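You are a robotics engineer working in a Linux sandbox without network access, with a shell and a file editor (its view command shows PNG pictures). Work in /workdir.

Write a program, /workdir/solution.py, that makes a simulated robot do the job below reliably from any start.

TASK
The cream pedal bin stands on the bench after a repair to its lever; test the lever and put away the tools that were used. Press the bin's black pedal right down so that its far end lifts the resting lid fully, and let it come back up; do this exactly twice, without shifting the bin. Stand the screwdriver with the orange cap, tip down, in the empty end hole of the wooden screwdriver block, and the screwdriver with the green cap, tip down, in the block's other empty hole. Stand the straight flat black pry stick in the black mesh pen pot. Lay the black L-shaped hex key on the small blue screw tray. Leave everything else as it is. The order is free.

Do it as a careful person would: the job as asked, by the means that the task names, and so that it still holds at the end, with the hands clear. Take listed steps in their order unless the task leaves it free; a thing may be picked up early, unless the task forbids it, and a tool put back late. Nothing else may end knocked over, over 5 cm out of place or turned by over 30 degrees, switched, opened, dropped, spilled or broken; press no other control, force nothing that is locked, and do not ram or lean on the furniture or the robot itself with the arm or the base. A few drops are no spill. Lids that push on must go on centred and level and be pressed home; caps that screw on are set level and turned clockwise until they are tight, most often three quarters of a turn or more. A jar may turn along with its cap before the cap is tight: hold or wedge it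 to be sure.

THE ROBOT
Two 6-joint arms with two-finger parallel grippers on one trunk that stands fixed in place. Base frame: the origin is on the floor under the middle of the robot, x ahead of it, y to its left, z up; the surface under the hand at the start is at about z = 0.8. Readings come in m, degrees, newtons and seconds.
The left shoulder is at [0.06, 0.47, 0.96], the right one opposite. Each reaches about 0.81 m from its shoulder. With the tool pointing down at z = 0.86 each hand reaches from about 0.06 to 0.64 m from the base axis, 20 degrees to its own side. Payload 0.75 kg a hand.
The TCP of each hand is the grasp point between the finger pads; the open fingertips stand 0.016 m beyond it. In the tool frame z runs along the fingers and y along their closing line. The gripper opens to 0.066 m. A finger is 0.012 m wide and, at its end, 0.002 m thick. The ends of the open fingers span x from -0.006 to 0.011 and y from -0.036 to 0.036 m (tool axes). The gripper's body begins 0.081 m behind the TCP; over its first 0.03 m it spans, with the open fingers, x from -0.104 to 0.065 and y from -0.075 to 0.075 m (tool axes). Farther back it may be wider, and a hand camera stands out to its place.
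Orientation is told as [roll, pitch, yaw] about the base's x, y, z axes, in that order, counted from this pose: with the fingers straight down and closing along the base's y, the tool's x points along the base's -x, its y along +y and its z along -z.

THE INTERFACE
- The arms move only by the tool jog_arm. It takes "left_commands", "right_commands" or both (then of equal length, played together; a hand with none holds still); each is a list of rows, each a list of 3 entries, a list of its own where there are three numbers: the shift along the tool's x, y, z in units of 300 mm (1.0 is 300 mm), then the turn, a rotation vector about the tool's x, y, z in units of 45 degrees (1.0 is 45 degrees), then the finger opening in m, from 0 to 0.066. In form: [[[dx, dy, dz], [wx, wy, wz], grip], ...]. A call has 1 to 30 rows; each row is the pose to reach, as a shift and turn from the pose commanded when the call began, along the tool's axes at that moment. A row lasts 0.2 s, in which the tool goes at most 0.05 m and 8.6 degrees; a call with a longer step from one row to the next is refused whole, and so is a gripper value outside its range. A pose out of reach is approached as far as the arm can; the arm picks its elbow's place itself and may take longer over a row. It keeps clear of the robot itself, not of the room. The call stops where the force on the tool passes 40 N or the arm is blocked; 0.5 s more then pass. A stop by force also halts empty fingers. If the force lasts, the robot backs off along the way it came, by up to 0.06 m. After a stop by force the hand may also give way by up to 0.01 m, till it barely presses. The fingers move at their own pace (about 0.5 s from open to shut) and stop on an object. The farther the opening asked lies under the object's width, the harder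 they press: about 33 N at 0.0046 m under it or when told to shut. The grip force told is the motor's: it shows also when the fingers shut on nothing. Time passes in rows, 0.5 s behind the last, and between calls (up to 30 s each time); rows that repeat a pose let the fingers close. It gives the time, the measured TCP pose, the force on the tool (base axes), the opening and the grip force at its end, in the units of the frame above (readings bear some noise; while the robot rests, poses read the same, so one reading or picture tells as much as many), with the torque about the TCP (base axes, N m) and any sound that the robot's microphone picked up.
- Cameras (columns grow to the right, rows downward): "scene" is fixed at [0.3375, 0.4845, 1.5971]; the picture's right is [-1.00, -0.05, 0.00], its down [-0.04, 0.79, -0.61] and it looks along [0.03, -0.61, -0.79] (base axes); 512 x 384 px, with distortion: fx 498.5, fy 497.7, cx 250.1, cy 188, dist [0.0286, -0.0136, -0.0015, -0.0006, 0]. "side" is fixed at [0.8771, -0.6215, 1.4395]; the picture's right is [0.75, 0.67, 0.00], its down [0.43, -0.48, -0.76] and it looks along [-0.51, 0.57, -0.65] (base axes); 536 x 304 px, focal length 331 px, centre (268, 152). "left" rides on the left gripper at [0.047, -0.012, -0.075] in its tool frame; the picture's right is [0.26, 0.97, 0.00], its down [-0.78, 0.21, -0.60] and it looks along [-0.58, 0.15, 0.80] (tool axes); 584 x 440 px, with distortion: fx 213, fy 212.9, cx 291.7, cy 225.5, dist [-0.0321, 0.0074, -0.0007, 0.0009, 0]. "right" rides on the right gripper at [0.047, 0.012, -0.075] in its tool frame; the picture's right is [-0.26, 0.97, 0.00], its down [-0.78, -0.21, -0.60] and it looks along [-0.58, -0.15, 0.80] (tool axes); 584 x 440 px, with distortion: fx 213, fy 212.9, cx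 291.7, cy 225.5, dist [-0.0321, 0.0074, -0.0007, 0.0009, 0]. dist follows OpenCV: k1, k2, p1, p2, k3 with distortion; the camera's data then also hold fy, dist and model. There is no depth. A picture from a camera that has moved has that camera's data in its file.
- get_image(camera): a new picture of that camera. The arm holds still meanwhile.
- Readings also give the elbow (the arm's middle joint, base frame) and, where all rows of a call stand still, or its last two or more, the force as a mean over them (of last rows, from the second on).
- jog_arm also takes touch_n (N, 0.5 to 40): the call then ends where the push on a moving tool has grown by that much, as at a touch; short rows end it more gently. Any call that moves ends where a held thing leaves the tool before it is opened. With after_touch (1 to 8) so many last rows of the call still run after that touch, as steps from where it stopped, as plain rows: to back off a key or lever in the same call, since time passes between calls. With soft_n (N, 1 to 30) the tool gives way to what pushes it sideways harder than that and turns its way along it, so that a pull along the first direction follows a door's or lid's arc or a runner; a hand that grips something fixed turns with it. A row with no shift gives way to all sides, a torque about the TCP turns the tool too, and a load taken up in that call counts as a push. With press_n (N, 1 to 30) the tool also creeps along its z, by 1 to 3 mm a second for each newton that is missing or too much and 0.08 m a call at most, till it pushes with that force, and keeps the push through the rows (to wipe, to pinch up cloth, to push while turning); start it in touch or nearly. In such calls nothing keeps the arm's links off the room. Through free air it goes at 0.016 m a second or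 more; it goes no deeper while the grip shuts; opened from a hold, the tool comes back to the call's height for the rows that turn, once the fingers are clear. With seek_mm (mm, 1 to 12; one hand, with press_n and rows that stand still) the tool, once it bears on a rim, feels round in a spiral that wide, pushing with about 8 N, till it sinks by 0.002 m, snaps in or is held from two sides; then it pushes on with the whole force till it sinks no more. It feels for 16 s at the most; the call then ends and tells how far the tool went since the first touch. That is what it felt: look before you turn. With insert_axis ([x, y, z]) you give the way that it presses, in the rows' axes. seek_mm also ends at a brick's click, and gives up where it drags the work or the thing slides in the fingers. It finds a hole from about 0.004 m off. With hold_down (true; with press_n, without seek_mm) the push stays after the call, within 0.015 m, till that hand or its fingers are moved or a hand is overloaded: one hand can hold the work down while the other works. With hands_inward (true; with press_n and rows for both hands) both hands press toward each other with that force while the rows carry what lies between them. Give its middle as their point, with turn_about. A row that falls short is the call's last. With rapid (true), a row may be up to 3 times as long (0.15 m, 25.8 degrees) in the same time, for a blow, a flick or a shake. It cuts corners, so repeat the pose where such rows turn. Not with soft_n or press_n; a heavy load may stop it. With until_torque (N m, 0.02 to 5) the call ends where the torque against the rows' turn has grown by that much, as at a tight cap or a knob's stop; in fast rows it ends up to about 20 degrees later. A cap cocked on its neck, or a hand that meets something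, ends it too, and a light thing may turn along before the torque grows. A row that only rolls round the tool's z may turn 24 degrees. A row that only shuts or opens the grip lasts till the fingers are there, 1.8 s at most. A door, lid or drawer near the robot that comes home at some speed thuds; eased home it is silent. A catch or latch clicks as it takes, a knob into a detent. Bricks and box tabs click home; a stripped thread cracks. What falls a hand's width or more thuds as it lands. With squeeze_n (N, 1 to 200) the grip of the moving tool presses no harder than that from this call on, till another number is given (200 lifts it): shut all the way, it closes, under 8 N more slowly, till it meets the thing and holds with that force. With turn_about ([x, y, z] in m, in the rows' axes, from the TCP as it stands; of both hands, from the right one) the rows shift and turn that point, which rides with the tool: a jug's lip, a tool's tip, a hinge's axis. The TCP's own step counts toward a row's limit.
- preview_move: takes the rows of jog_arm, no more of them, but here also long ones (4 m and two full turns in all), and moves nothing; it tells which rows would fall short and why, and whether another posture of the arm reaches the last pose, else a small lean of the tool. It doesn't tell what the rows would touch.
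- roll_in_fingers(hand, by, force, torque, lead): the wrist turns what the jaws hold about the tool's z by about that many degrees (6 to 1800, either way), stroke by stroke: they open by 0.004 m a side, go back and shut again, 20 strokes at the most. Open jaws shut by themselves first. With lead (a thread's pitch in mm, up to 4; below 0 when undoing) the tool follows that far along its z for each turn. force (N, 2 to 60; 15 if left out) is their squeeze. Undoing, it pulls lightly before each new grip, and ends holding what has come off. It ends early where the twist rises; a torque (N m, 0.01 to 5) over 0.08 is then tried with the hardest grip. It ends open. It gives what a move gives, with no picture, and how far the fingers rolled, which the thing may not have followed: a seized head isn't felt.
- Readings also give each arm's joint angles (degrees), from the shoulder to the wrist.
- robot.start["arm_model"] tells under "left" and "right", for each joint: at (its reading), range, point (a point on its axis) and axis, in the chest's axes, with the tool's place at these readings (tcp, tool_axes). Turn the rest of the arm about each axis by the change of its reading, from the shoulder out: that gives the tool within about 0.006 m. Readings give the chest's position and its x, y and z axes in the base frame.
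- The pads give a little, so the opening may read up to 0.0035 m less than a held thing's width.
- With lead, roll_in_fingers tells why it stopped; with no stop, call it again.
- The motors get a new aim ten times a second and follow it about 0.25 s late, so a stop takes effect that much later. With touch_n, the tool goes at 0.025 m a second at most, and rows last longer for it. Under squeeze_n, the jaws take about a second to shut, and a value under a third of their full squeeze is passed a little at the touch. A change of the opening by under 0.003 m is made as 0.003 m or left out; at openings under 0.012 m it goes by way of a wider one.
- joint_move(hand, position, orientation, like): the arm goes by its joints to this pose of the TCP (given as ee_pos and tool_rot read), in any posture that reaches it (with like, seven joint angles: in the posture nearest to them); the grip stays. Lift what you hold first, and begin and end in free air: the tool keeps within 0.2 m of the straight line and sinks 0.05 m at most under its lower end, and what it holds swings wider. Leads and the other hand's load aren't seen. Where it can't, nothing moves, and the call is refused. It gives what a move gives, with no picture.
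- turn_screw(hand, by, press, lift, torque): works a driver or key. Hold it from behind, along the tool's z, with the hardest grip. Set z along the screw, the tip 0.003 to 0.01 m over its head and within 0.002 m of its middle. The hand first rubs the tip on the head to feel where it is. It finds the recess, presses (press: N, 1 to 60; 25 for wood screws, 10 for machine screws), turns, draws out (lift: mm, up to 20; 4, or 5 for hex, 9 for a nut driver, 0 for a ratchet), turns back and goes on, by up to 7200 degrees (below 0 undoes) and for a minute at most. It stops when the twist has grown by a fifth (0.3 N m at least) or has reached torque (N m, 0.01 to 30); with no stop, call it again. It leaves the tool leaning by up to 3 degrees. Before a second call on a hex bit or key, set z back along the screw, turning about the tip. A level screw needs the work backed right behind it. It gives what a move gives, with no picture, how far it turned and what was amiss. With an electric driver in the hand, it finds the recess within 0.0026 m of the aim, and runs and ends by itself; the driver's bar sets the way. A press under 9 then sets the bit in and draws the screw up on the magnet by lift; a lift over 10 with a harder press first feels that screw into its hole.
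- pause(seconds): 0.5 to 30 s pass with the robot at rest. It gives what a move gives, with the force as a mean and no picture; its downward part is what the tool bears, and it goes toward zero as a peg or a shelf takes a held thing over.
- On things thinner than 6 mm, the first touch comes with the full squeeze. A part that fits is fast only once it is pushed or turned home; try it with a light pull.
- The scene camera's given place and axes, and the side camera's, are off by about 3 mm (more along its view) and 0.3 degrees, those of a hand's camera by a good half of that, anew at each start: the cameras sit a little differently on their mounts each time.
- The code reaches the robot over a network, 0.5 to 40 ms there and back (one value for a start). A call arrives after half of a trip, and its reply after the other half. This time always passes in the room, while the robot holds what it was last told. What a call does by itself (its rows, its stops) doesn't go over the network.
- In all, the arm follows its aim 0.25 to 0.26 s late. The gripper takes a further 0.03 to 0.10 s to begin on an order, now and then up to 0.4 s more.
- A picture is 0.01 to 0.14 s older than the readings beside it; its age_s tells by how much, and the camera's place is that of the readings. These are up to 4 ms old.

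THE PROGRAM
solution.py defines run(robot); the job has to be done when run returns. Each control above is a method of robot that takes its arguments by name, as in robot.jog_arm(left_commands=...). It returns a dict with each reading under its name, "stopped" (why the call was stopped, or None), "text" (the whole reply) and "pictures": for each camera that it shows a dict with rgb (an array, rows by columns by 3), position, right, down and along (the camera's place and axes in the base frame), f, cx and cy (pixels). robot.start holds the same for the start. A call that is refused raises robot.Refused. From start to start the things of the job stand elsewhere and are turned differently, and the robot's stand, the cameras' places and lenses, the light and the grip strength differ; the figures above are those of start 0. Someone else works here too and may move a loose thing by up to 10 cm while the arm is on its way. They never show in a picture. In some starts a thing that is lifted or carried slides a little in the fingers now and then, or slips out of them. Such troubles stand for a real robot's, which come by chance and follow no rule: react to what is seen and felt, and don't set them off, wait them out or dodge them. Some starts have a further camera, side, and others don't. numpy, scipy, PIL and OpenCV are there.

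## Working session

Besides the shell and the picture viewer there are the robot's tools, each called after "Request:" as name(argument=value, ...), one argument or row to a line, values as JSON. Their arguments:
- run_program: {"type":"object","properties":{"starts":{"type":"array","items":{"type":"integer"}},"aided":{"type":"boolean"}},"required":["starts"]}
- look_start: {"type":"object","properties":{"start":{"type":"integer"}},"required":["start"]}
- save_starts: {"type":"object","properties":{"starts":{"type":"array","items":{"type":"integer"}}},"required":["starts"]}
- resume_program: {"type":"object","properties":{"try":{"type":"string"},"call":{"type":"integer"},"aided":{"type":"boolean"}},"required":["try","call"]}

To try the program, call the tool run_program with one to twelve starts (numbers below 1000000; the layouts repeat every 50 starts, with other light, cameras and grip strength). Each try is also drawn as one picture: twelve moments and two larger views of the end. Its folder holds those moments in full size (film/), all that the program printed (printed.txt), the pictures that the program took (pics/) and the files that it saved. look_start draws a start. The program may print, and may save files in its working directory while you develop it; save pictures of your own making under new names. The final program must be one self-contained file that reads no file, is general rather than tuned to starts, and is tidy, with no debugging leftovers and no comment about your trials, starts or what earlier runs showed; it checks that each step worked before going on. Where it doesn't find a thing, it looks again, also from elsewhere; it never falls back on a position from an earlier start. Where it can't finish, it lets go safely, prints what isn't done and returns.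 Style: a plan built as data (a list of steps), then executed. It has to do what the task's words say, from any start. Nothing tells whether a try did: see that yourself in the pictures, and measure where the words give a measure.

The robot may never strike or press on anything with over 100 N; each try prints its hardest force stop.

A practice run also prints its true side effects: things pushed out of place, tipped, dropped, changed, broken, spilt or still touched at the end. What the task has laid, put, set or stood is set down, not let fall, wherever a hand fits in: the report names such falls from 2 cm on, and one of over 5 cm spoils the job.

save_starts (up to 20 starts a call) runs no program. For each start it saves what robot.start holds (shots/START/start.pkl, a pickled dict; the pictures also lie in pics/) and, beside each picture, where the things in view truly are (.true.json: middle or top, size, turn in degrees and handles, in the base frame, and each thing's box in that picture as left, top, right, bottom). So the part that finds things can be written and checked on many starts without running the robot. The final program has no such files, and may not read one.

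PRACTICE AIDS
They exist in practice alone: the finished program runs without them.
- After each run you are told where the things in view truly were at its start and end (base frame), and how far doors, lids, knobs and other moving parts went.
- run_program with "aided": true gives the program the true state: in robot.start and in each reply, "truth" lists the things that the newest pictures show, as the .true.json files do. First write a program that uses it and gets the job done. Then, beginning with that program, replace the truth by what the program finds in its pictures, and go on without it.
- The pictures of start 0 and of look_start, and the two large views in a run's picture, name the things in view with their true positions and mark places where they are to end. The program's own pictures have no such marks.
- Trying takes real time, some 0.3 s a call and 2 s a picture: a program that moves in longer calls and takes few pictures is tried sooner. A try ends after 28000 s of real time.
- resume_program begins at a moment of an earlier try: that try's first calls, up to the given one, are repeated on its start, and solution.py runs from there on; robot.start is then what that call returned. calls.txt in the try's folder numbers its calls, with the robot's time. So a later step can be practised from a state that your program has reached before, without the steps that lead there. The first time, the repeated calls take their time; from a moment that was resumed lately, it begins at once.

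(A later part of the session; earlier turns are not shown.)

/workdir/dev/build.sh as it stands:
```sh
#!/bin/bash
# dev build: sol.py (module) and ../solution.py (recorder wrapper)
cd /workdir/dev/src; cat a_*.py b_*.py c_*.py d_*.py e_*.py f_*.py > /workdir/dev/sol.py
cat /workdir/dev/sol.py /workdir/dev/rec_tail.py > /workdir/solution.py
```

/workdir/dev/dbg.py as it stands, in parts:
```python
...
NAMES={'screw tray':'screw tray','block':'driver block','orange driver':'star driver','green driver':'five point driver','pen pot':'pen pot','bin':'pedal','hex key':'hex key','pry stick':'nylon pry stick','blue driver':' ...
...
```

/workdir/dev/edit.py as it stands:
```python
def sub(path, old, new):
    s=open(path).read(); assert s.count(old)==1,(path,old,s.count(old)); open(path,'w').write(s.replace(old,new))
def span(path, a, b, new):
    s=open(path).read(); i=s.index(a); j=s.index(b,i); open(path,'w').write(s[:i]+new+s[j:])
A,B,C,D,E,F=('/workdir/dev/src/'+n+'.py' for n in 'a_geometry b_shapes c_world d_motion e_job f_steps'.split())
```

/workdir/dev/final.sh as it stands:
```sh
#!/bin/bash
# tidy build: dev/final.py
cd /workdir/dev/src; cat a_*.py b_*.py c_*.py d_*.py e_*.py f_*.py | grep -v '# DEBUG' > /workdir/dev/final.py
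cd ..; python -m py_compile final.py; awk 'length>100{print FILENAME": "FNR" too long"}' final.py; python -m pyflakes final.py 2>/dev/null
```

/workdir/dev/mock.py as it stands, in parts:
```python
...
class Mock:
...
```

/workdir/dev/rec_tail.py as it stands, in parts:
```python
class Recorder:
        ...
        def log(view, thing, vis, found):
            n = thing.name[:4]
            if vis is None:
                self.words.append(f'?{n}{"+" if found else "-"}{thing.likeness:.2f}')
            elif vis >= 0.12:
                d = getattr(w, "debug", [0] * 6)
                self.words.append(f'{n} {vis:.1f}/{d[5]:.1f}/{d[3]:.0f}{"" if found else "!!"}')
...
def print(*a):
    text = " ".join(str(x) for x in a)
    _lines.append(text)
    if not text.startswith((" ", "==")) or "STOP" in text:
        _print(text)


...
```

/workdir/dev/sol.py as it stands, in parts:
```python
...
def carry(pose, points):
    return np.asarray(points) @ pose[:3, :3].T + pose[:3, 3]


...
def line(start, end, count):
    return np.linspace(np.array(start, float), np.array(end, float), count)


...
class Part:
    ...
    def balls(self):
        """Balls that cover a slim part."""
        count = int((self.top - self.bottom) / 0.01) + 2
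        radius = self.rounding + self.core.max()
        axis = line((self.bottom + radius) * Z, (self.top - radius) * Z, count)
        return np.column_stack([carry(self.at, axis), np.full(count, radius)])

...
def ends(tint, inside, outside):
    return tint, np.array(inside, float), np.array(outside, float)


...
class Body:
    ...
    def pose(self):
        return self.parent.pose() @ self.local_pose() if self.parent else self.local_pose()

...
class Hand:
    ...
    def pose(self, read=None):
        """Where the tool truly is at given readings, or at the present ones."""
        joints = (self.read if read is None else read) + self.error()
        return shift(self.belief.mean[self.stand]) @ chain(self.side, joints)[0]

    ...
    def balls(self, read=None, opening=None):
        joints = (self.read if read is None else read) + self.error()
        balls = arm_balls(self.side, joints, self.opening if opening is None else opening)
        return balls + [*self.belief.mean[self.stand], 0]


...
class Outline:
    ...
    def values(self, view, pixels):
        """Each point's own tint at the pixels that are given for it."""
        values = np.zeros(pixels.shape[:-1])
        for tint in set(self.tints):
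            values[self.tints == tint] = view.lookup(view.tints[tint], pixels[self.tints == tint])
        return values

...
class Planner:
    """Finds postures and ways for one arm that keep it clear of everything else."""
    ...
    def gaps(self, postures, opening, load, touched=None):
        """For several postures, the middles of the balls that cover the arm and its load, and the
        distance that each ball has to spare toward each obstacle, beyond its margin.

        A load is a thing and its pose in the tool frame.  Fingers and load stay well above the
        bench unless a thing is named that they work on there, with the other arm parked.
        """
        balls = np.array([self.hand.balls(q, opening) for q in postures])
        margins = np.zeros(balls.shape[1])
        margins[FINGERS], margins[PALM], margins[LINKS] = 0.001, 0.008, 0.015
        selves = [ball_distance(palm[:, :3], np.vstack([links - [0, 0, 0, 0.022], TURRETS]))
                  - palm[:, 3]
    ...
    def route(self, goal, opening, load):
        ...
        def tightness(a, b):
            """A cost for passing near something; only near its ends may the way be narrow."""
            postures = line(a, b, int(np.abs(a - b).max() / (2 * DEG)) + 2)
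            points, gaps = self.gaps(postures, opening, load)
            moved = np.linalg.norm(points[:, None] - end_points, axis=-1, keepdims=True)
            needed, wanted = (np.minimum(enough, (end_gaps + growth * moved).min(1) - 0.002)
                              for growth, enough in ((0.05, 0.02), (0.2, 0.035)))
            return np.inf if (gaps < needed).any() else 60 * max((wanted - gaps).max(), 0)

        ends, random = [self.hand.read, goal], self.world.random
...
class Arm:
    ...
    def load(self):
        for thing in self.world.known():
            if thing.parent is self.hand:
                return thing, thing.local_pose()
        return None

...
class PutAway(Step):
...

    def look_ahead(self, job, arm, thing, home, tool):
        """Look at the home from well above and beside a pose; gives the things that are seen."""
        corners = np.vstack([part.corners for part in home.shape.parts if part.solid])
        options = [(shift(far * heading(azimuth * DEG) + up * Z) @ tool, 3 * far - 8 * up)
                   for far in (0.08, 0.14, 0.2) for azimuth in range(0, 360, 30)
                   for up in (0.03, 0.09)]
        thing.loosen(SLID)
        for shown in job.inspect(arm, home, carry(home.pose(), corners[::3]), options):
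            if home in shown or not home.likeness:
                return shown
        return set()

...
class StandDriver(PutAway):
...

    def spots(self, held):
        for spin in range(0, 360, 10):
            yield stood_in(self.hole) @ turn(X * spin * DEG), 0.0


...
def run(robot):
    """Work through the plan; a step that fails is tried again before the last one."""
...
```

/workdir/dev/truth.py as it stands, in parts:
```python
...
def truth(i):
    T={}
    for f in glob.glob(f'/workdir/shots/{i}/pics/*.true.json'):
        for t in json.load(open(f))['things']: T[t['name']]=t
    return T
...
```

View /workdir/dev/s0.png

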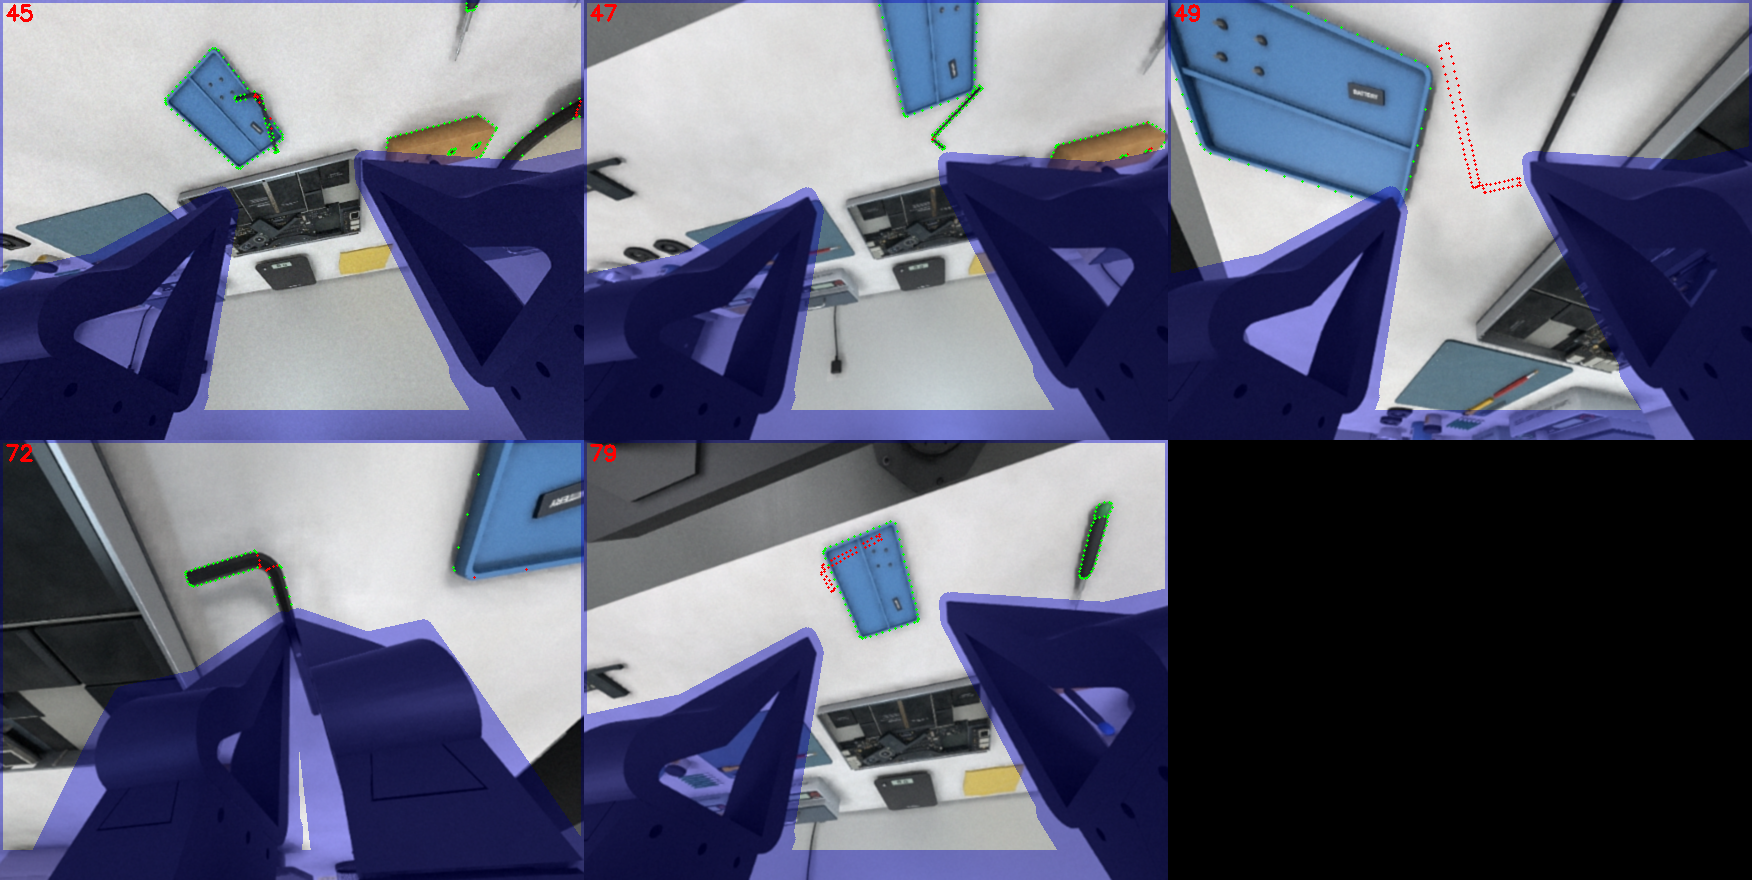

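```bash
cd /workdir/dev; export OMP_NUM_THREADS=1 OPENBLAS_NUM_THREADS=1; python - <<'EOF'
from edit import *
sub(F,'''    def spots(self, held):
        lying''','''    def look_ahead(self, job, arm, thing, home, tool):
        """The tray is too low to be in the way, wherever it stands by now."""
        return set()

    def spots(self, held):
        lying''')
EOF
bash build.sh; cat > heights.py <<'EOF'
from mock import *
old=Planner.route
def route(self,goal,opening,load):
    way=old(self,goal,opening,load)
    if load:
        qs=[self.hand.read]+list(way); zs=[]
        for a,b in zip(qs,qs[1:]):
            zs+=[carry(self.hand.pose(q)@load[1],np.vstack([p.balls()[:,:3] for p in load[0].shape.parts]))[:,2].min() for q in line(a,b,10)]
        out.append(f'{load[0].name[:3]} {len(way)}:{100*(min(zs)-.8):.0f}-{100*(max(zs)-.8):.0f}')
    return way
Planner.route=route
for i in map(int,sys.argv[1:]):
    out=[]
    with contextlib.redirect_stdout(io.StringIO()): sol.run(Mock(i))
    print(i,' | '.join(out))
EOF
python heights.py 0 1 2 3 4 5 6 8 12 16 18
```

```text
0 hex 2:3-8 | gre 1:4-9 | gre 1:7-9 | ora 1:4-9 | ora 1:7-10 | pry 1:3-22 | pry 1:14-17Traceback (most recent call last):
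  File "/workdir/dev/heights.py", line 14, in <module>
    with contextlib.redirect_stdout(io.StringIO()): sol.run(Mock(i))
                                                    ~~~~~~~^^^^^^^^^
  File "/workdir/dev/sol.py", line 1655, in run
    job, plan = Job(robot), make_plan()
                ~~~^^^^^^^
  File "/workdir/dev/sol.py", line 1163, in __init__
    robot.attach(self)  # DEBUG
    ~~~~~~~~~~~~^^^^^^
  File "/workdir/dev/mock.py", line 12, in attach
    b=w.things['bin']; d=np.array(s.T['pedal bin lid']['centre'][:2])-b.pose()[:2,3]; b.base=shift(b.pose()[:3,3])@turn(Z*np.arctan2(d[1],d[0]))
                                  ~~~^^^^^^^^^^^^^^^^^
KeyError: 'pedal bin lid'
```

```bash
cd /workdir/dev; export OMP_NUM_THREADS=1 OPENBLAS_NUM_THREADS=1; sed -i "s/d=np.array(s.T\['pedal bin lid'\]\['centre'\]\[:2\])-b.pose()\[:2,3\]; /d=np.array(s.T['pedal bin lid']['centre'][:2])-b.pose()[:2,3] if 'pedal bin lid' in s.T else heading(20*DEG); /" mock.py; python heights.py 1 2 3 4 5 6 8 12 16 18 2>&1 | tail -12
```

```text
    job, plan = Job(robot), make_plan()
                ~~~^^^^^^^
  File "/workdir/dev/sol.py", line 1163, in __init__
    robot.attach(self)  # DEBUG
    ~~~~~~~~~~~~^^^^^^
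  File "/workdir/dev/mock.py", line 11, in attach
    else: t.put(true_pose(n,s.T),spread(0,0,0,0)); t.likeness=1
                ~~~~~~~~~^^^^^^^
  File "/workdir/dev/dbg.py", line 26, in true_pose
    t=T[NAMES[name]]; c=np.array(t['centre'],float); yaw=t.get('yaw',0)*DEG
      ~^^^^^^^^^^^^^
KeyError: 'driver block'
```

```bash
cd /workdir/dev; export OMP_NUM_THREADS=1 OPENBLAS_NUM_THREADS=1; python - <<'EOF'
from dbg import *
print([i for i in IDS if all(n in truth(i) for n in NAMES.values())])
EOF
python heights.py 6 8 12 15 32 33 36 2>&1 | tail -12
```

```text
[0, 1, 2, 3, 5, 6, 7, 8, 9, 10, 11, 12, 13, 14, 15, 16, 17, 18, 19, 20, 22, 23, 24, 25, 26, 27, 29, 30, 31, 32, 33, 34, 35, 36, 37, 38, 39, 40, 41, 42, 43, 44, 45, 46, 47, 48, 49, 51, 52, 53, 100, 1002, 77777]
6 hex 2:3-8 | gre 1:4-9 | gre 1:7-9 | ora 1:4-9 | ora 1:7-9 | pry 2:3-18 | pry 1:14-17
8 hex 2:3-8 | gre 1:4-15 | gre 1:7-14 | ora 1:4-15 | ora 1:7-15 | pry 2:3-16 | pry 1:14-16
12 hex 2:3-10 | gre 1:4-9 | gre 1:7-8 | ora 2:4-9 | ora 1:7-8 | pry 2:3-16 | pry 1:14-17
15 hex 2:3-10 | gre 2:4-18 | gre 1:7-10 | ora 1:4-15 | ora 2:7-14 | pry 2:3-21 | pry 1:14-18
32 hex 2:3-7 | gre 1:4-9 | gre 1:7-9 | ora 1:4-9 | ora 1:7-9 | pry 1:3-16 | pry 1:14-17
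33 hex 2:3-8 | gre 1:4-9 | gre 1:7-8 | ora 1:4-15 | ora 1:7-15 | pry 2:3-16 | pry 1:14-17
36 hex 2:3-10 | gre 2:4-10 | gre 1:7-10 | ora 1:4-15 | ora 1:7-16 | pry 2:3-20 | pry 1:14-16
```

```bash
cd /workdir/dev; export OMP_NUM_THREADS=1 OPENBLAS_NUM_THREADS=1; python - <<'EOF'
from edit import *
sub(D,'''            """A cost for passing near something; only near its ends may the way be narrow."""
''','''            """A cost for passing near anything but the bench; it may be narrow near its ends."""
''')
sub(D,'''            return np.inf if (gaps < needed).any() else 60 * max((wanted - gaps).max(), 0)
''','''            return np.inf if (gaps < needed).any() else 60 * (wanted - gaps)[..., 1:].max(initial=0)
''')
sub(D,'''        distance that each ball has to spare toward each obstacle, beyond its margin.
''','''        distance that each ball has to spare toward the bench and toward each other obstacle.
''')
EOF
bash final.sh; bash build.sh; python heights.py 1 2 3 6 8 12 15 16 18 32 33 36 2>&1 | tail -12
```

```text
1 hex 1:3-5 | gre 1:4-9 | gre 1:7-10 | ora 1:4-9 | ora 1:7-10 | pry 2:3-20 | pry 1:14-16
2 hex 2:3-5 | gre 1:4-15 | gre 1:7-14 | ora 1:4-15 | ora 1:7-16 | pry 2:3-22 | pry 1:14-23
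3 hex 2:3-8 | gre 1:4-9 | gre 1:7-10 | ora 1:4-9 | ora 1:7-10 | pry 1:3-16 | pry 1:14-17
6 hex 1:3-5 | gre 1:4-9 | gre 1:7-9 | ora 1:4-9 | ora 1:7-9 | pry 2:3-18 | pry 1:14-17
8 hex 1:3-5 | gre 1:4-15 | gre 1:7-14 | ora 1:4-15 | ora 1:7-15 | pry 2:3-16 | pry 1:14-16
12 hex 1:3-5 | gre 1:4-9 | gre 1:7-8 | ora 2:4-9 | ora 1:7-8 | pry 2:3-16 | pry 1:14-17
15 hex 1:3-5 | gre 2:4-18 | gre 1:7-10 | ora 1:4-15 | ora 2:7-14 | pry 2:3-16 | pry 1:14-18
16 hex 1:3-5 | gre 1:4-15 | gre 1:7-14 | ora 1:4-15 | ora 1:7-16 | pry 2:3-16 | pry 1:14-17
18 hex 1:3-5 | gre 2:4-18 | gre 1:7-10 | ora 1:4-9 | ora 1:7-10 | pry 2:3-16 | pry 1:14-16
32 hex 1:3-5 | gre 1:4-9 | gre 1:7-9 | ora 1:4-9 | ora 1:7-9 | pry 1:3-16 | pry 1:14-17
33 hex 2:3-6 | gre 1:4-9 | gre 1:7-8 | ora 1:4-15 | ora 1:7-15 | pry 2:3-16 | pry 1:14-17
36 hex 1:3-5 | gre 2:4-10 | gre 1:7-10 | ora 1:4-15 | ora 1:7-16 | pry 2:3-20 | pry 1:14-16
```

Request:
run_program(
  starts=[169,170,171,173,174,175,176,177],
)

```text
start 169: the program ran to its end; ended at 517 s after 360 calls; force stops 0; side effects: none; picture: runs/021_start169/film.png
truly, at the start (base frame, m): star driver middle [0.403, 0.02, 0.807], turned -90.0 degrees; orange driver's hole top [0.61, -0.046, 0.805], turned -90.0 degrees; five point driver middle [0.423, -0.1, 0.807], turned -90.0 degrees; green driver's hole top [0.61, -0.082, 0.805], turned -90.0 degrees; nylon pry stick middle [0.371, -0.041, 0.802], turned -18.0 degrees; pen pot middle [0.352, 0.172, 0.849], turned -106.0 degrees; hex key middle [0.442, -0.16, 0.802], turned 158.0 degrees; screw tray middle [0.481, -0.367, 0.804], turned 163.0 degrees; pedal middle [0.569, 0.129, 0.839], turned to -0.0 degrees (shut 0.0, open 6.0); battery link middle [0.442, -0.38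, 0.804], turned 171.0 degrees; flat driver middle [0.611, -0.154, 0.872], turned -90.0 degrees; cross driver middle [0.611, -0.118, 0.872], turned -90.0 degrees; driver block middle [0.61, -0.1, 0.821], turned -90.0 degrees
truly, at the end (base frame, m): star driver middle [0.614, -0.05, 0.872], turned 82.0 degrees; orange driver's hole top [0.61, -0.046, 0.805], turned -90.0 degrees; five point driver middle [0.606, -0.083, 0.872], turned 99.0 degrees; green driver's hole top [0.61, -0.082, 0.805], turned -90.0 degrees; nylon pry stick middle [0.358, 0.174, 0.863], turned -177.0 degrees; pen pot middle [0.352, 0.172, 0.849], turned -106.0 degrees; hex key middle [0.492, -0.331, 0.805], turned -37.0 degrees; screw tray middle [0.476, -0.368, 0.804], turned 164.0 degrees; pedal middle [0.57, 0.128, 0.839], turned to -0.0 degrees (shut 0.0, open 6.0); battery link middle [0.437, -0.381, 0.804], turned 172.0 degrees; fault note middle [0.5, 0.45, 0.8], turned -90.0 degrees
truly, parts that move: pedal turns from 0 (shut) to 6 (open) degrees: -0 at the start, -0 to 6.5 on the way, -0 at the end; pedal bin lid turns from 0 (shut) to 94 (open) degrees: -0 at the start, -0 to 7.9 on the way, -0 at the end; laptop lid turns from 0 (shut) to 125 (open) degrees: -0 at the start, -0 to -0 on the way, -0 at the end

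start 170: the program ran to its end; ended at 468 s after 365 calls; force stops 0; side effects: none; picture: runs/021_start170/film.png
truly, at the start (base frame, m): star driver middle [0.353, 0.02, 0.807], turned -90.0 degrees; orange driver's hole top [0.56, -0.046, 0.805], turned -90.0 degrees; five point driver middle [0.373, -0.1, 0.807], turned -90.0 degrees; green driver's hole top [0.56, -0.082, 0.805], turned -90.0 degrees; nylon pry stick middle [0.294, 0.127, 0.802], turned 11.0 degrees; pen pot middle [0.37, 0.304, 0.849], turned -137.0 degrees; hex key middle [0.426, -0.23, 0.802], turned -69.0 degrees; screw tray middle [0.365, -0.37, 0.804], turned 155.0 degrees; pedal middle [0.519, 0.129, 0.839], turned to -0.0 degrees (shut 0.0, open 6.0); cross driver middle [0.561, -0.118, 0.872], turned -90.0 degrees; flat driver middle [0.561, -0.154, 0.872], turned -90.0 degrees; pedal bin lid middle [0.659, 0.18, 1.163], turned to -0.0 degrees (shut 0.0, open 94.0); battery link middle [0.324, -0.377, 0.804], turned 163.0 degrees; driver block middle [0.56, -0.1, 0.821], turned -90.0 degrees; pedal bin middle [0.66, 0.18, 0.972], turned -70.0 degrees
truly, at the end (base frame, m): star driver middle [0.552, -0.05, 0.872], turned 97.0 degrees; orange driver's hole top [0.554, -0.05, 0.805], turned -88.0 degrees; five point driver middle [0.558, -0.086, 0.872], turned 119.0 degrees; green driver's hole top [0.555, -0.086, 0.805], turned -88.0 degrees; nylon pry stick middle [0.371, 0.296, 0.863], turned -92.0 degrees; pen pot middle [0.37, 0.304, 0.849], turned -137.0 degrees; hex key middle [0.38, -0.337, 0.805], turned -45.0 degrees; screw tray middle [0.362, -0.373, 0.804], turned 155.0 degrees; pedal middle [0.519, 0.128, 0.839], turned to -0.0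 degrees (shut 0.0, open 6.0); battery link middle [0.321, -0.38, 0.804], turned 163.0 degrees; fault note middle [0.45, 0.45, 0.8], turned -90.0 degrees; index card middle [0.59, 0.465, 0.801], turned 0.0 degrees
truly, parts that move: pedal turns from 0 (shut) to 6 (open) degrees: -0 at the start, -0 to 6.5 on the way, -0 at the end; pedal bin lid turns from 0 (shut) to 94 (open) degrees: -0 at the start, -0 to 3.1 on the way, -0 at the end; laptop lid turns from 0 (shut) to 125 (open) degrees: -0 at the start, -0 to -0 on the way, -0 at the end
   STOP stopped in row 3 (right hand): it sank and bears again, or is held from two sides; the commanded pose is now the measured one
   STOP stopped in row 3 (right hand): it sank and bears again, or is held from two sides; the commanded pose is now the measured one

start 171: the program ran to its end; ended at 496 s after 382 calls; force stops 0; side effects: none; picture: runs/021_start171/film.png
truly, at the start (base frame, m): star driver middle [0.303, -0.03, 0.807], turned -90.0 degrees; orange driver's hole top [0.51, -0.096, 0.805], turned -90.0 degrees; five point driver middle [0.323, -0.15, 0.807], turned -90.0 degrees; green driver's hole top [0.51, -0.132, 0.805], turned -90.0 degrees; nylon pry stick middle [0.247, 0.07, 0.802], turned -12.0 degrees; pen pot middle [0.363, 0.248, 0.849], turned 158.0 degrees; hex key middle [0.315, -0.104, 0.802], turned 174.0 degrees; screw tray middle [0.276, -0.326, 0.804], turned -162.0 degrees; pedal middle [0.469, 0.079, 0.839], turned to -0.0 degrees (shut 0.0, open 6.0); laptop middle [0.613, -0.45, 0.813], turned -90.0 degrees; battery link middle [0.251, -0.359, 0.804], turned -154.0 degrees; flat driver middle [0.511, -0.204, 0.872], turned -90.0 degrees;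 pedal bin lid middle [0.609, 0.13, 1.163], turned to -0.0 degrees (shut 0.0, open 94.0); laptop lid middle [0.611, -0.45, 0.802], turned to -0.0 degrees (shut 0.0, open 125.0); left-channel speaker middle [0.634, -0.503, 0.825], turned -59.0 degrees; cross driver middle [0.511, -0.168, 0.872], turned -90.0 degrees
truly, at the end (base frame, m): star driver middle [0.509, -0.097, 0.872], turned 84.0 degrees; orange driver's hole top [0.51, -0.096, 0.805], turned -90.0 degrees; five point driver middle [0.508, -0.131, 0.872], turned 62.0 degrees; green driver's hole top [0.51, -0.132, 0.805], turned -90.0 degrees; nylon pry stick middle [0.365, 0.225, 0.871], turned -95.0 degrees; pen pot middle [0.363, 0.248, 0.849], turned 158.0 degrees; hex key middle [0.267, -0.288, 0.805], turned -3.0 degrees; screw tray middle [0.276, -0.326, 0.804], turned -162.0 degrees; pedal middle [0.469, 0.078, 0.839], turned to -0.0 degrees (shut 0.0, open 6.0); battery link middle [0.251, -0.36, 0.804], turned -154.0 degrees; fault note middle [0.4, 0.4, 0.8], turned -90.0 degrees; index card middle [0.54, 0.415, 0.801], turned 0.0 degrees; flat driver middle [0.512, -0.204, 0.872], turned -90.0 degrees; laptop middle [0.613, -0.45, 0.813], turned -90.0 degrees
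truly, parts that move: pedal turns from 0 (shut) to 6 (open) degrees: -0 at the start, -0 to 6.5 on the way, -0 at the end; pedal bin lid turns from 0 (shut) to 94 (open) degrees: -0 at the start, -0 to 1.7 on the way, -0 at the end; laptop lid turns from 0 (shut) to 125 (open) degrees: -0 at the start, -0 to -0 on the way, -0 at the end

start 173: the program ran to its end; ended at 486 s after 375 calls; force stops 0; side effects: none; picture: runs/021_start173/film.png
truly, at the start (base frame, m): star driver middle [0.303, 0.07, 0.807], turned -90.0 degrees; orange driver's hole top [0.51, 0.004, 0.805], turned -90.0 degrees; five point driver middle [0.322, -0.05, 0.807], turned -90.0 degrees; green driver's hole top [0.51, -0.032, 0.805], turned -90.0 degrees; nylon pry stick middle [0.288, 0.18, 0.802], turned -124.0 degrees; pen pot middle [0.278, 0.377, 0.849], turned 13.0 degrees; hex key middle [0.372, -0.159, 0.802], turned 61.0 degrees; screw tray middle [0.361, -0.335, 0.804], turned -107.0 degrees; pedal middle [0.469, 0.179, 0.839], turned to -0.0 degrees (shut 0.0, open 6.0); pedal bin lid middle [0.609, 0.23, 1.163], turned to -0.0 degrees (shut 0.0, open 94.0); flat driver middle [0.511, -0.104, 0.872], turned -90.0 degrees; cross driver middle [0.511, -0.068, 0.872], turned -90.0 degrees; pedal bin middle [0.61, 0.23, 0.972], turned -70.0 degrees; driver block middle [0.51, -0.05, 0.821], turned -90.0 degrees; battery link middle [0.374, -0.375, 0.804], turned -99.0 degrees; fault note middle [0.4, 0.5, 0.8], turned -90.0 degrees
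truly, at the end (base frame, m): star driver middle [0.521, 0.004, 0.879], turned 67.0 degrees; orange driver's hole top [0.511, 0.003, 0.805], turned -90.0 degrees; five point driver middle [0.508, -0.032, 0.872], turned 99.0 degrees; green driver's hole top [0.511, -0.033, 0.805], turned -90.0 degrees; nylon pry stick middle [0.284, 0.369, 0.863], turned 87.0 degrees; pen pot middle [0.278, 0.377, 0.849], turned 13.0 degrees; hex key middle [0.325, -0.321, 0.805], turned 53.0 degrees; screw tray middle [0.361, -0.336, 0.804], turned -107.0 degrees; pedal middle [0.469, 0.178, 0.839], turned to -0.0 degrees (shut 0.0, open 6.0); fault note middle [0.4, 0.5, 0.8], turned -90.0 degrees; battery link middle [0.374, -0.375, 0.804], turned -99.0 degrees; pedal bin lid middle [0.609, 0.229, 1.163], turned to -0.0 degrees (shut 0.0, open 94.0); laptop middle [0.613, -0.35, 0.813], turned -90.0 degrees
truly, parts that move: pedal turns from 0 (shut) to 6 (open) degrees: -0 at the start, -0 to 6.5 on the way, -0 at the end; pedal bin lid turns from 0 (shut) to 94 (open) degrees: -0 at the start, -0 to 21.7 on the way, -0 at the end; laptop lid turns from 0 (shut) to 125 (open) degrees: -0 at the start, -0 to -0 on the way, -0 at the end
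   STOP stopped in row 3 (left hand): it sank and bears again, or is held from two sides; the commanded pose is now the measured one
   STOP stopped in row 3 (left hand): it sank and bears again, or is held from two sides; the commanded pose is now the measured one

start 174: the program ran to its end; ended at 500 s after 367 calls; force stops 0; side effects: none; picture: runs/021_start174/film.png
truly, at the start (base frame, m): star driver middle [0.353, 0.02, 0.807], turned -90.0 degrees; orange driver's hole top [0.56, -0.046, 0.805], turned -90.0 degrees; five point driver middle [0.373, -0.1, 0.807], turned -90.0 degrees; green driver's hole top [0.56, -0.082, 0.805], turned -90.0 degrees; nylon pry stick middle [0.345, 0.141, 0.802], turned 7.0 degrees; pen pot middle [0.366, 0.237, 0.849], turned -106.0 degrees; hex key middle [0.432, -0.211, 0.802], turned 19.0 degrees; screw tray middle [0.448, -0.397, 0.804], turned 168.0 degrees; pedal middle [0.519, 0.129, 0.839], turned to -0.0 degrees (shut 0.0, open 6.0); cross driver middle [0.561, -0.118, 0.872], turned -90.0 degrees; flat driver middle [0.561, -0.154, 0.872], turned -90.0 degrees; driver block middle [0.56, -0.1, 0.821], turned -90.0 degrees; pedal bin lid middle [0.659, 0.18, 1.163], turned to -0.0 degrees (shut 0.0, open 94.0); battery link middle [0.41, -0.413, 0.804], turned 176.0 degrees; pedal bin middle [0.66, 0.18, 0.972], turned -70.0 degrees
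truly, at the end (base frame, m): star driver middle [0.556, -0.051, 0.872], turned 88.0 degrees; orange driver's hole top [0.557, -0.049, 0.805], turned -89.0 degrees; five point driver middle [0.557, -0.083, 0.872], turned 164.0 degrees; green driver's hole top [0.558, -0.085, 0.805], turned -89.0 degrees; nylon pry stick middle [0.371, 0.232, 0.862], turned 165.0 degrees; pen pot middle [0.366, 0.237, 0.849], turned -106.0 degrees; hex key middle [0.457, -0.361, 0.805], turned -32.0 degrees; screw tray middle [0.446, -0.399, 0.804], turned 168.0 degrees; pedal middle [0.519, 0.128, 0.839], turned to -0.0 degrees (shut 0.0, open 6.0); battery link middle [0.408, -0.415, 0.804], turned 176.0 degrees; fault note middle [0.45, 0.45, 0.8], turned -90.0 degrees; index card middle [0.59, 0.465, 0.801], turned 0.0 degrees
truly, parts that move: pedal turns from 0 (shut) to 6 (open) degrees: -0 at the start, -0 to 6.5 on the way, -0 at the end; pedal bin lid turns from 0 (shut) to 94 (open) degrees: -0 at the start, -0 to 4.3 on the way, -0 at the end; laptop lid turns from 0 (shut) to 125 (open) degrees: -0 at the start, -0 to -0 on the way, -0 at the end
   STOP stopped in row 3 (right hand): it sank and bears again, or is held from two sides; the commanded pose is now the measured one
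   STOP stopped in row 3 (right hand): it sank and bears again, or is held from two sides; the commanded pose is now the measured one

start 175: the program ran to its end; ended at 435 s after 358 calls; force stops 0; side effects: none; picture: runs/021_start175/film.png
truly, at the start (base frame, m): star driver middle [0.353, 0.12, 0.807], turned -90.0 degrees; orange driver's hole top [0.56, 0.054, 0.805], turned -90.0 degrees; five point driver middle [0.373, 0.0, 0.807], turned -90.0 degrees; green driver's hole top [0.56, 0.018, 0.805], turned -90.0 degrees; nylon pry stick middle [0.291, 0.193, 0.802], turned 153.0 degrees; pen pot middle [0.336, 0.351, 0.849], turned -26.0 degrees; hex key middle [0.398, -0.116, 0.802], turned -150.0 degrees; screw tray middle [0.406, -0.265, 0.804], turned 83.0 degrees; pedal middle [0.519, 0.229, 0.839], turned to -0.0 degrees (shut 0.0, open 6.0); battery link middle [0.386, -0.229, 0.804], turned 91.0 degrees; flat driver middle [0.561, -0.054, 0.872], turned -90.0 degrees; cross driver middle [0.561, -0.018, 0.872], turned -90.0 degrees; pedal bin lid middle [0.659, 0.28, 1.163], turned to -0.0 degrees (shut 0.0, open 94.0); driver block middle [0.56, 0.0, 0.821], turned -90.0 degrees
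truly, at the end (base frame, m): star driver middle [0.57, 0.054, 0.872], turned 72.0 degrees; orange driver's hole top [0.567, 0.052, 0.805], turned -90.0 degrees; five point driver middle [0.565, 0.018, 0.872], turned 88.0 degrees; green driver's hole top [0.567, 0.016, 0.805], turned -90.0 degrees; nylon pry stick middle [0.334, 0.354, 0.863], turned 56.0 degrees; pen pot middle [0.332, 0.346, 0.849], turned -25.0 degrees; hex key middle [0.444, -0.274, 0.805], turned -117.0 degrees; screw tray middle [0.406, -0.265, 0.804], turned 83.0 degrees; pedal middle [0.519, 0.228, 0.839], turned to -0.0 degrees (shut 0.0, open 6.0); fault note middle [0.45, 0.55, 0.8], turned -90.0 degrees; battery link middle [0.386, -0.229, 0.804], turned 91.0 degrees; pedal bin lid middle [0.659, 0.28, 1.163], turned to -0.0 degrees (shut 0.0, open 94.0)
truly, parts that move: pedal turns from 0 (shut) to 6 (open) degrees: -0 at the start, -0 to 6.5 on the way, -0 at the end; pedal bin lid turns from 0 (shut) to 94 (open) degrees: -0 at the start, -0 to 7.5 on the way, -0 at the end; laptop lid turns from 0 (shut) to 125 (open) degrees: -0 at the start, -0 to -0 on the way, -0 at the end
   STOP stopped in row 3 (left hand): it sank and bears again, or is held from two sides; the commanded pose is now the measured one
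   STOP stopped in row 3 (left hand): it sank and bears again, or is held from two sides; the commanded pose is now the measured one

start 176: the program ran to its end; ended at 484 s after 372 calls; force stops 0; side effects: none; picture: runs/021_start176/film.png
truly, at the start (base frame, m): star driver middle [0.353, 0.02, 0.807], turned -90.0 degrees; orange driver's hole top [0.56, -0.046, 0.805], turned -90.0 degrees; five point driver middle [0.373, -0.1, 0.807], turned -90.0 degrees; green driver's hole top [0.56, -0.082, 0.805], turned -90.0 degrees; nylon pry stick middle [0.273, -0.072, 0.802], turned -87.0 degrees; pen pot middle [0.367, 0.232, 0.849], turned 41.0 degrees; hex key middle [0.343, -0.173, 0.802], turned 141.0 degrees; screw tray middle [0.359, -0.373, 0.804], turned 159.0 degrees; pedal middle [0.519, 0.129, 0.839], turned to -0.0 degrees (shut 0.0, open 6.0); flat driver middle [0.561, -0.154, 0.872], turned -90.0 degrees; cross driver middle [0.561, -0.118, 0.872], turned -90.0 degrees; battery link middle [0.319, -0.383, 0.804], turned 167.0 degrees; driver block middle [0.56, -0.1, 0.821], turned -90.0 degrees; pedal bin lid middle [0.659, 0.18, 1.163], turned to -0.0 degrees (shut 0.0, open 94.0); laptop middle [0.663, -0.4, 0.813], turned -90.0 degrees; pedal bin middle [0.66, 0.18, 0.972], turned -70.0 degrees
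truly, at the end (base frame, m): star driver middle [0.558, -0.044, 0.872], turned 60.0 degrees; orange driver's hole top [0.562, -0.046, 0.805], turned -90.0 degrees; five point driver middle [0.559, -0.081, 0.872], turned 85.0 degrees; green driver's hole top [0.562, -0.082, 0.805], turned -90.0 degrees; nylon pry stick middle [0.368, 0.225, 0.863], turned 81.0 degrees; pen pot middle [0.367, 0.232, 0.849], turned 41.0 degrees; hex key middle [0.374, -0.338, 0.805], turned -40.0 degrees; screw tray middle [0.358, -0.375, 0.804], turned 159.0 degrees; pedal middle [0.519, 0.128, 0.839], turned to -0.0 degrees (shut 0.0, open 6.0); battery link middle [0.318, -0.385, 0.804], turned 167.0 degrees
truly, parts that move: pedal turns from 0 (shut) to 6 (open) degrees: -0 at the start, -0 to 6.5 on the way, -0 at the end; pedal bin lid turns from 0 (shut) to 94 (open) degrees: -0 at the start, -0 to 27.6 on the way, -0 at the end; laptop lid turns from 0 (shut) to 125 (open) degrees: -0 at the start, -0 to -0 on the way, -0 at the end; glue drying box lid turns from 0 (shut) to 100 (open) degrees: -0 at the start, -0 to -0 on the way, -0 at the end
   STOP stopped in row 3 (left hand): it sank and bears again, or is held from two sides; the commanded pose is now the measured one

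start 177: the program ran to its end; ended at 426 s after 353 calls; force stops 0; side effects: none; picture: runs/021_start177/film.png
truly, at the start (base frame, m): star driver middle [0.353, 0.02, 0.807], turned -90.0 degrees; orange driver's hole top [0.56, -0.046, 0.805], turned -90.0 degrees; five point driver middle [0.373, -0.1, 0.807], turned -90.0 degrees; green driver's hole top [0.56, -0.082, 0.805], turned -90.0 degrees; nylon pry stick middle [0.311, 0.138, 0.802], turned 91.0 degrees; pen pot middle [0.332, 0.362, 0.849], turned -179.0 degrees; hex key middle [0.291, -0.242, 0.802], turned -154.0 degrees; screw tray middle [0.41, -0.397, 0.804], turned 38.0 degrees; pedal middle [0.519, 0.129, 0.839], turned to -0.0 degrees (shut 0.0, open 6.0); cross driver middle [0.561, -0.118, 0.872], turned -90.0 degrees; flat driver middle [0.561, -0.154, 0.872], turned -90.0 degrees; battery link middle [0.422, -0.357, 0.804], turned 46.0 degrees; driver block middle [0.56, -0.1, 0.821], turned -90.0 degrees; pedal bin lid middle [0.659, 0.18, 1.163], turned to -0.0 degrees (shut 0.0, open 94.0)
truly, at the end (base frame, m): star driver middle [0.558, -0.044, 0.872], turned 93.0 degrees; orange driver's hole top [0.56, -0.046, 0.805], turned -90.0 degrees; five point driver middle [0.558, -0.084, 0.872], turned 83.0 degrees; green driver's hole top [0.56, -0.082, 0.805], turned -90.0 degrees; nylon pry stick middle [0.34, 0.339, 0.871], turned -76.0 degrees; pen pot middle [0.332, 0.362, 0.849], turned -179.0 degrees; hex key middle [0.432, -0.43, 0.805], turned -161.0 degrees; screw tray middle [0.411, -0.399, 0.804], turned 38.0 degrees; pedal middle [0.519, 0.128, 0.839], turned to -0.0 degrees (shut 0.0, open 6.0); fault note middle [0.45, 0.45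, 0.8], turned -90.0 degrees; battery link middle [0.422, -0.359, 0.804], turned 46.0 degrees; index card middle [0.59, 0.465, 0.801], turned 0.0 degrees
truly, parts that move: pedal turns from 0 (shut) to 6 (open) degrees: -0 at the start, -0 to 6.5 on the way, -0 at the end; pedal bin lid turns from 0 (shut) to 94 (open) degrees: -0 at the start, -0 to 4.7 on the way, -0 at the end; laptop lid turns from 0 (shut) to 125 (open) degrees: -0 at the start, -0 to -0 on the way, -0 at the end
```

```bash
cd /workdir/dev; export OMP_NUM_THREADS=1 OPENBLAS_NUM_THREADS=1; awk '/== stand the orange/{c++} /== stand the pry/{c=0} c==1' ../runs/021_start173/debug.txt | sed -n '/spot cost/,$p' | cut -c1-140; python - <<'EOF'
import pickle,numpy as np
np.set_printoptions(suppress=True,linewidth=200,precision=4)
L=pickle.load(open('../runs/021_start173/log.pkl','rb'))
for k,(n,kw,o) in enumerate(L):
    if 'seek_mm' in kw:
        for j in (k-1,k):
            o=L[j][2]; print(j,o['clock'],o['left_ee_pos'],o['left_ft_force'],o['left_moment'],o['left_joint angles'],[l for l in o['text'].split('\n') if 'went' in l])
EOF
grep -h -E "^   (rest|after)" ../runs/01[89]*/debug.txt ../runs/021*/debug.txt | paste - - | awk '/0\.1[23]/' | cut -c1-120
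```

```text
   spot cost 0.42
   [232] left oran 0.6/0.9/3
   [234] left oran 0.6/1.0/1
   [236] left oran 0.6/0.9/1
   [238] left blue 0.5/1.0/0 yell 0.5/1.0/0 oran 0.6/1.0/0 gree 0.5/1.0/1
   doubt 4.3 True False
   [240] right bloc 0.8/0.9/1 blue 0.8/1.0/0 yell 0.9/1.0/1 oran 0.7/1.0/2 gree 0.8/1.0/1 bin 0.2/0.9/0
   doubt 0.9 True True
      settle [ 0.8  3.9 -5.2] [-0.32 -0.06 -0.57 -0.6   0.01  0.3 ]
      settle [-0.4 -0.5 -0.3] [-0.23 -0.16 -0.55 -0.63 -0.21  0.46]
   [246] left blue 0.5/1.0/0 yell 0.4/1.0/0 oran 0.6/1.0/0 gree 0.5/1.0/0
   miss [  2.7  -1.5 -49.8]
      settle [-0.8  0.3 -0.7] [-0.21 -0.1  -0.7  -0.51 -0.21  0.59]
      settle [ 0.8 -0.2  0.3] [-0.25 -0.19 -0.56 -0.71 -0.22  0.42]
      settle [-0.3 -0.3  0.1] [-0.21 -0.17 -0.52 -0.5  -0.21  0.44]
   [253] left blue 0.5/1.0/0 yell 0.4/1.0/0 oran 0.6/1.0/0 gree 0.5/1.0/0
   miss [ -0.5   0.4 -49.2]
      low [-0.1  0.6 -3.2] trail -0.2 [ 0.7 -1.8  4.7]
      low [-0.5  0.5 -6.3] trail -0.3 [ 0.9 -1.3  5.3]
      low [-0.1  0.5 -8.8] trail 0.2 [ 0.8 -2.3  5.8]
      low [  0.2   0.4 -10.2] trail 1.8 [ 0.  -1.7  6. ]
      low [  0.7   0.1 -10.2] trail 4.8 [-1.5  0.9  7.2]
   STOP stopped in row 3 (left hand): it sank and bears again, or is held from two sides; the commanded pose is now the measured one
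   STOP stopped in row 3 (left hand): it sank and bears again, or is held from two sides; the commanded pose is now the measured one
   [262] left blue 0.5/0.9/1 yell 0.6/0.9/2 oran 0.6/0.9/4 gree 0.2/0.1/0!!
   rest [-3.6  2.  -8.8] first 39.0
   [266] left blue 0.5/1.0/0 yell 0.7/1.0/1 oran 0.9/0.8/9 gree 0.7/1.0/0!! gree 0.7/1.0/0
   after True [-0.0529  0.0154  0.1393] [ 0.   -0.08 -1.  ]
259 325.1 [0.502, 0.0132, 0.9387] [2.5, -4.0, 5.1] [-0.03, 0.16, -0.03] [57.1, 40.2, 0.0, 90.4, -126.0, 49.5, 142.8] []
260 341.9 [0.4995, 0.0074, 0.9326] [-0.2, 0.0, -0.5] [0.04, -0.04, -0.01] [57.9, 42.0, 0.0, 88.8, -125.2, 51.1, 141.8] ['the left tool went since the first touch: [-0.0025, -0.006, -0.006]']
260 341.9 [0.4995, 0.0074, 0.9326] [-0.2, 0.0, -0.5] [0.04, -0.04, -0.01] [57.9, 42.0, 0.0, 88.8, -125.2, 51.1, 141.8] ['the left tool went since the first touch: [-0.0025, -0.006, -0.006]']
261 357.7 [0.5084, 0.0135, 0.9048] [-0.3, 0.8, -0.2] [0.01, -0.06, -0.04] [56.6, 46.0, 0.0, 88.6, -130.0, 53.3, 147.7] ['the left tool went since the first touch: [0.0085, 0.0054, -0.0277]']
   rest [ 3.1 -2.1 -1.3] first 8.1	   after True [-0.0208 -0.0026  0.1338] [ 0.01  0.02 -1.  ]
   rest [ 1.6  1.7 -0.9] first 25.4	   after True [-0.0502 -0.004   0.1341] [-0.03  0.03 -1.  ]
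   rest [ 2.8 -0.4 -0.9] first 7.1	   after True [-0.0124  0.0076  0.1337] [-0.05 -0.08 -1.  ]
   rest [ 0.6 -0.8 -1.6] first 1.4	   after True [-0.0503 -0.0008  0.1346] [-0.03  0.   -1.  ]
   rest [ 0.4 -0.8 -1. ] first 2.2	   after True [-0.0189 -0.      0.1339] [ 0. -0. -1.]
   rest [-0.8 -0.5 -1.1] first 1.3	   after True [-0.056  -0.0034  0.1334] [ 0.01  0.03 -1.  ]
   rest [-0.4 -0.2 -0.7] first 1.1	   after True [-0.019  -0.0078  0.1325] [ 0.    0.07 -1.  ]
   after True [-0.0526 -0.0102  0.1347] [-0.01  0.03 -1.  ]	   rest [-0.7 -0.3 -1.7] first 1.4
   after True [-0.0132 -0.005   0.1333] [-0.05  0.04 -1.  ]	   rest [ 0.1 -0.7 -2. ] first 1.6
   after True [-0.0553 -0.0038  0.1343] [ 0.    0.03 -1.  ]	   rest [-1.5  2.8 -0.1] first 0.2
   after True [-0.0219 -0.0028  0.1338] [ 0.03  0.02 -1.  ]	   rest [-0.5  0.  -1.7] first 8.5
   after True [-0.0506 -0.0066  0.1344] [-0.03  0.05 -1.  ]	   rest [-1.4  1.5  0.6] first -1.6
   after True [-0.0147  0.003   0.1339] [-0.02 -0.04 -1.  ]	   rest [ 2.  -0.2 -0.2] first 7.6
   after True [-0.0521 -0.0037  0.133 ] [-0.02  0.03 -1.  ]	   rest [-3.6 -0.8  3.2] first -2.7
   after False [0.0163 0.0081 0.0698] [-0.21 -0.12 -0.97]	   rest [-2.1 -2.  -0.1] first -0.1
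   after True [-0.0135 -0.004   0.1332] [-0.04  0.03 -1.  ]	   rest [-1.5 -0.  -1.4] first 8.1
   after True [-0.0542 -0.0051  0.1333] [ 0.01  0.05 -1.  ]	   rest [-6.8  0.4 -2. ] first 1.9
   after True [-0.0141 -0.0011  0.134 ] [-0.04  0.01 -1.  ]	   rest [-0.6  0.4 -1.2] first 1.6
   after True [-0.0571 -0.001   0.1345] [ 0.03  0.01 -1.  ]	   rest [-1.8  0.7  3.8] first -4.8
   after True [-0.0015 -0.0063  0.0649] [ 0.12  0.42 -0.9 ]	   rest [-0.2 -0.7 -1.4] first 1.1
   after True [-0.0135 -0.0059  0.1338] [-0.04  0.05 -1.  ]	   rest [ 5.3  2.  -0.7] first 9.2
   after True [-0.048   0.0003  0.1344] [-0.05 -0.01 -1.  ]	   rest [0.  4.5 0.6] first -0.3
   after True [-0.0194  0.0003  0.1343] [ 0.01 -0.   -1.  ]	   rest [ 3.3  7.3 -1. ] first 8.4
   after True [-0.0529 -0.0086  0.135 ] [-0.01  0.08 -1.  ]	   rest [-1.4  0.5 -1. ] first 1.0
   after True [-0.0051 -0.013   0.0741] [-0.12 -0.2   0.97]	   rest [-3.4  1.9 -1.2] first 9.3
   after True [-0.0146 -0.0006  0.1346] [-0.03 -0.01 -1.  ]	   rest [ 2.1  1.7 -0.9] first 9.0
   after True [-0.048  -0.0041  0.1346] [-0.06  0.02 -1.  ]	   rest [-4.  -1.4  7.6] first -7.4
   after True [-0.0162  0.0041  0.1338] [-0.01 -0.03 -1.  ]	   rest [-1.8  4.2  2.9] first -2.9
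   after True [ 0.0056 -0.0119  0.0676] [ 0.08 -0.13  0.99]	   rest [ 0.8 -0.1 -1.6] first 1.6
   after True [-0.0514  0.0015  0.1353] [-0.02 -0.02 -1.  ]	   rest [-0.1 -2.  -0.4] first 0.6
   after True [-0.0162 -0.0069  0.1348] [-0.01  0.05 -1.  ]	   rest [-2.7  1.5 -2.2] first 7.9
   after True [-0.0586 -0.0079  0.1324] [ 0.03  0.03 -1.  ]	   rest [-4.6  5.9  4.7] first -4.3
   after True [-0.0138 -0.0107  0.1334] [-0.05  0.1  -0.99]	   rest [ 9.6  1.2 -6.9] first 30.4
   after True [-0.0433  0.0074  0.1355] [-0.11 -0.09 -0.99]	   rest [-6.1  0.9  0. ] first -0.1
   after True [-0.015   0.0022  0.1356] [-0.02 -0.03 -1.  ]	   rest [ 0.5  1.3 -1.4] first 8.8
   after True [-0.0515 -0.0036  0.1347] [-0.01  0.02 -1.  ]	   rest [-1.1  3.6  3.4] first -3.0
   after True [-0.02   -0.0041  0.1333] [ 0.02  0.04 -1.  ]	   rest [ 0.4 -1.2 -1.8] first 1.4
   after True [-0.0512 -0.0026  0.1343] [-0.03  0.02 -1.  ]	   rest [-1.3  4.3  4.7] first -4.1
   after True [-0.0201 -0.003   0.1335] [ 0.02  0.02 -1.  ]	   rest [-3.6  2.  -8.8] first 39.0
   after True [-0.0529  0.0154  0.1393] [ 0.   -0.08 -1.  ]	   rest [-6.1  3.1  0.2] first -0.1
   after True [-0.015   0.001   0.1346] [-0.01 -0.01 -1.  ]	   rest [ 2.4  0.9 -2.1] first 9.1
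   after True [-0.0504 -0.0046  0.1351] [-0.03  0.03 -1.  ]	   rest [-3.4  1.3 -0.9] first 0.8
   after True [-0.0173 -0.0052  0.1346] [ 0.    0.04 -1.  ]	   rest [ 6.9  3.3 -1.3] first 8.7
   after True [-0.0568  0.0009  0.1352] [ 0.03 -0.05 -1.  ]	   rest [-3.4 -4.3  7.1] first -6.2
   after True [-0.0197 -0.0052  0.1335] [ 0.01  0.04 -1.  ]	   rest [ 1.8 -4.1 -0.7] first 7.8
   after True [-0.0598 -0.0073  0.1313] [ 0.05  0.09 -0.99]	   rest [-2.9  5.9 -1.2] first 0.7
   after True [-0.0139 -0.0032  0.1331] [-0.04  0.02 -1.  ]	   rest [-0.3 -0.1 -1.4] first 1.1
   after True [-0.0571 -0.0039  0.1337] [ 0.02  0.03 -1.  ]	   rest [-4.3  6.   2.5] first -2.0
```

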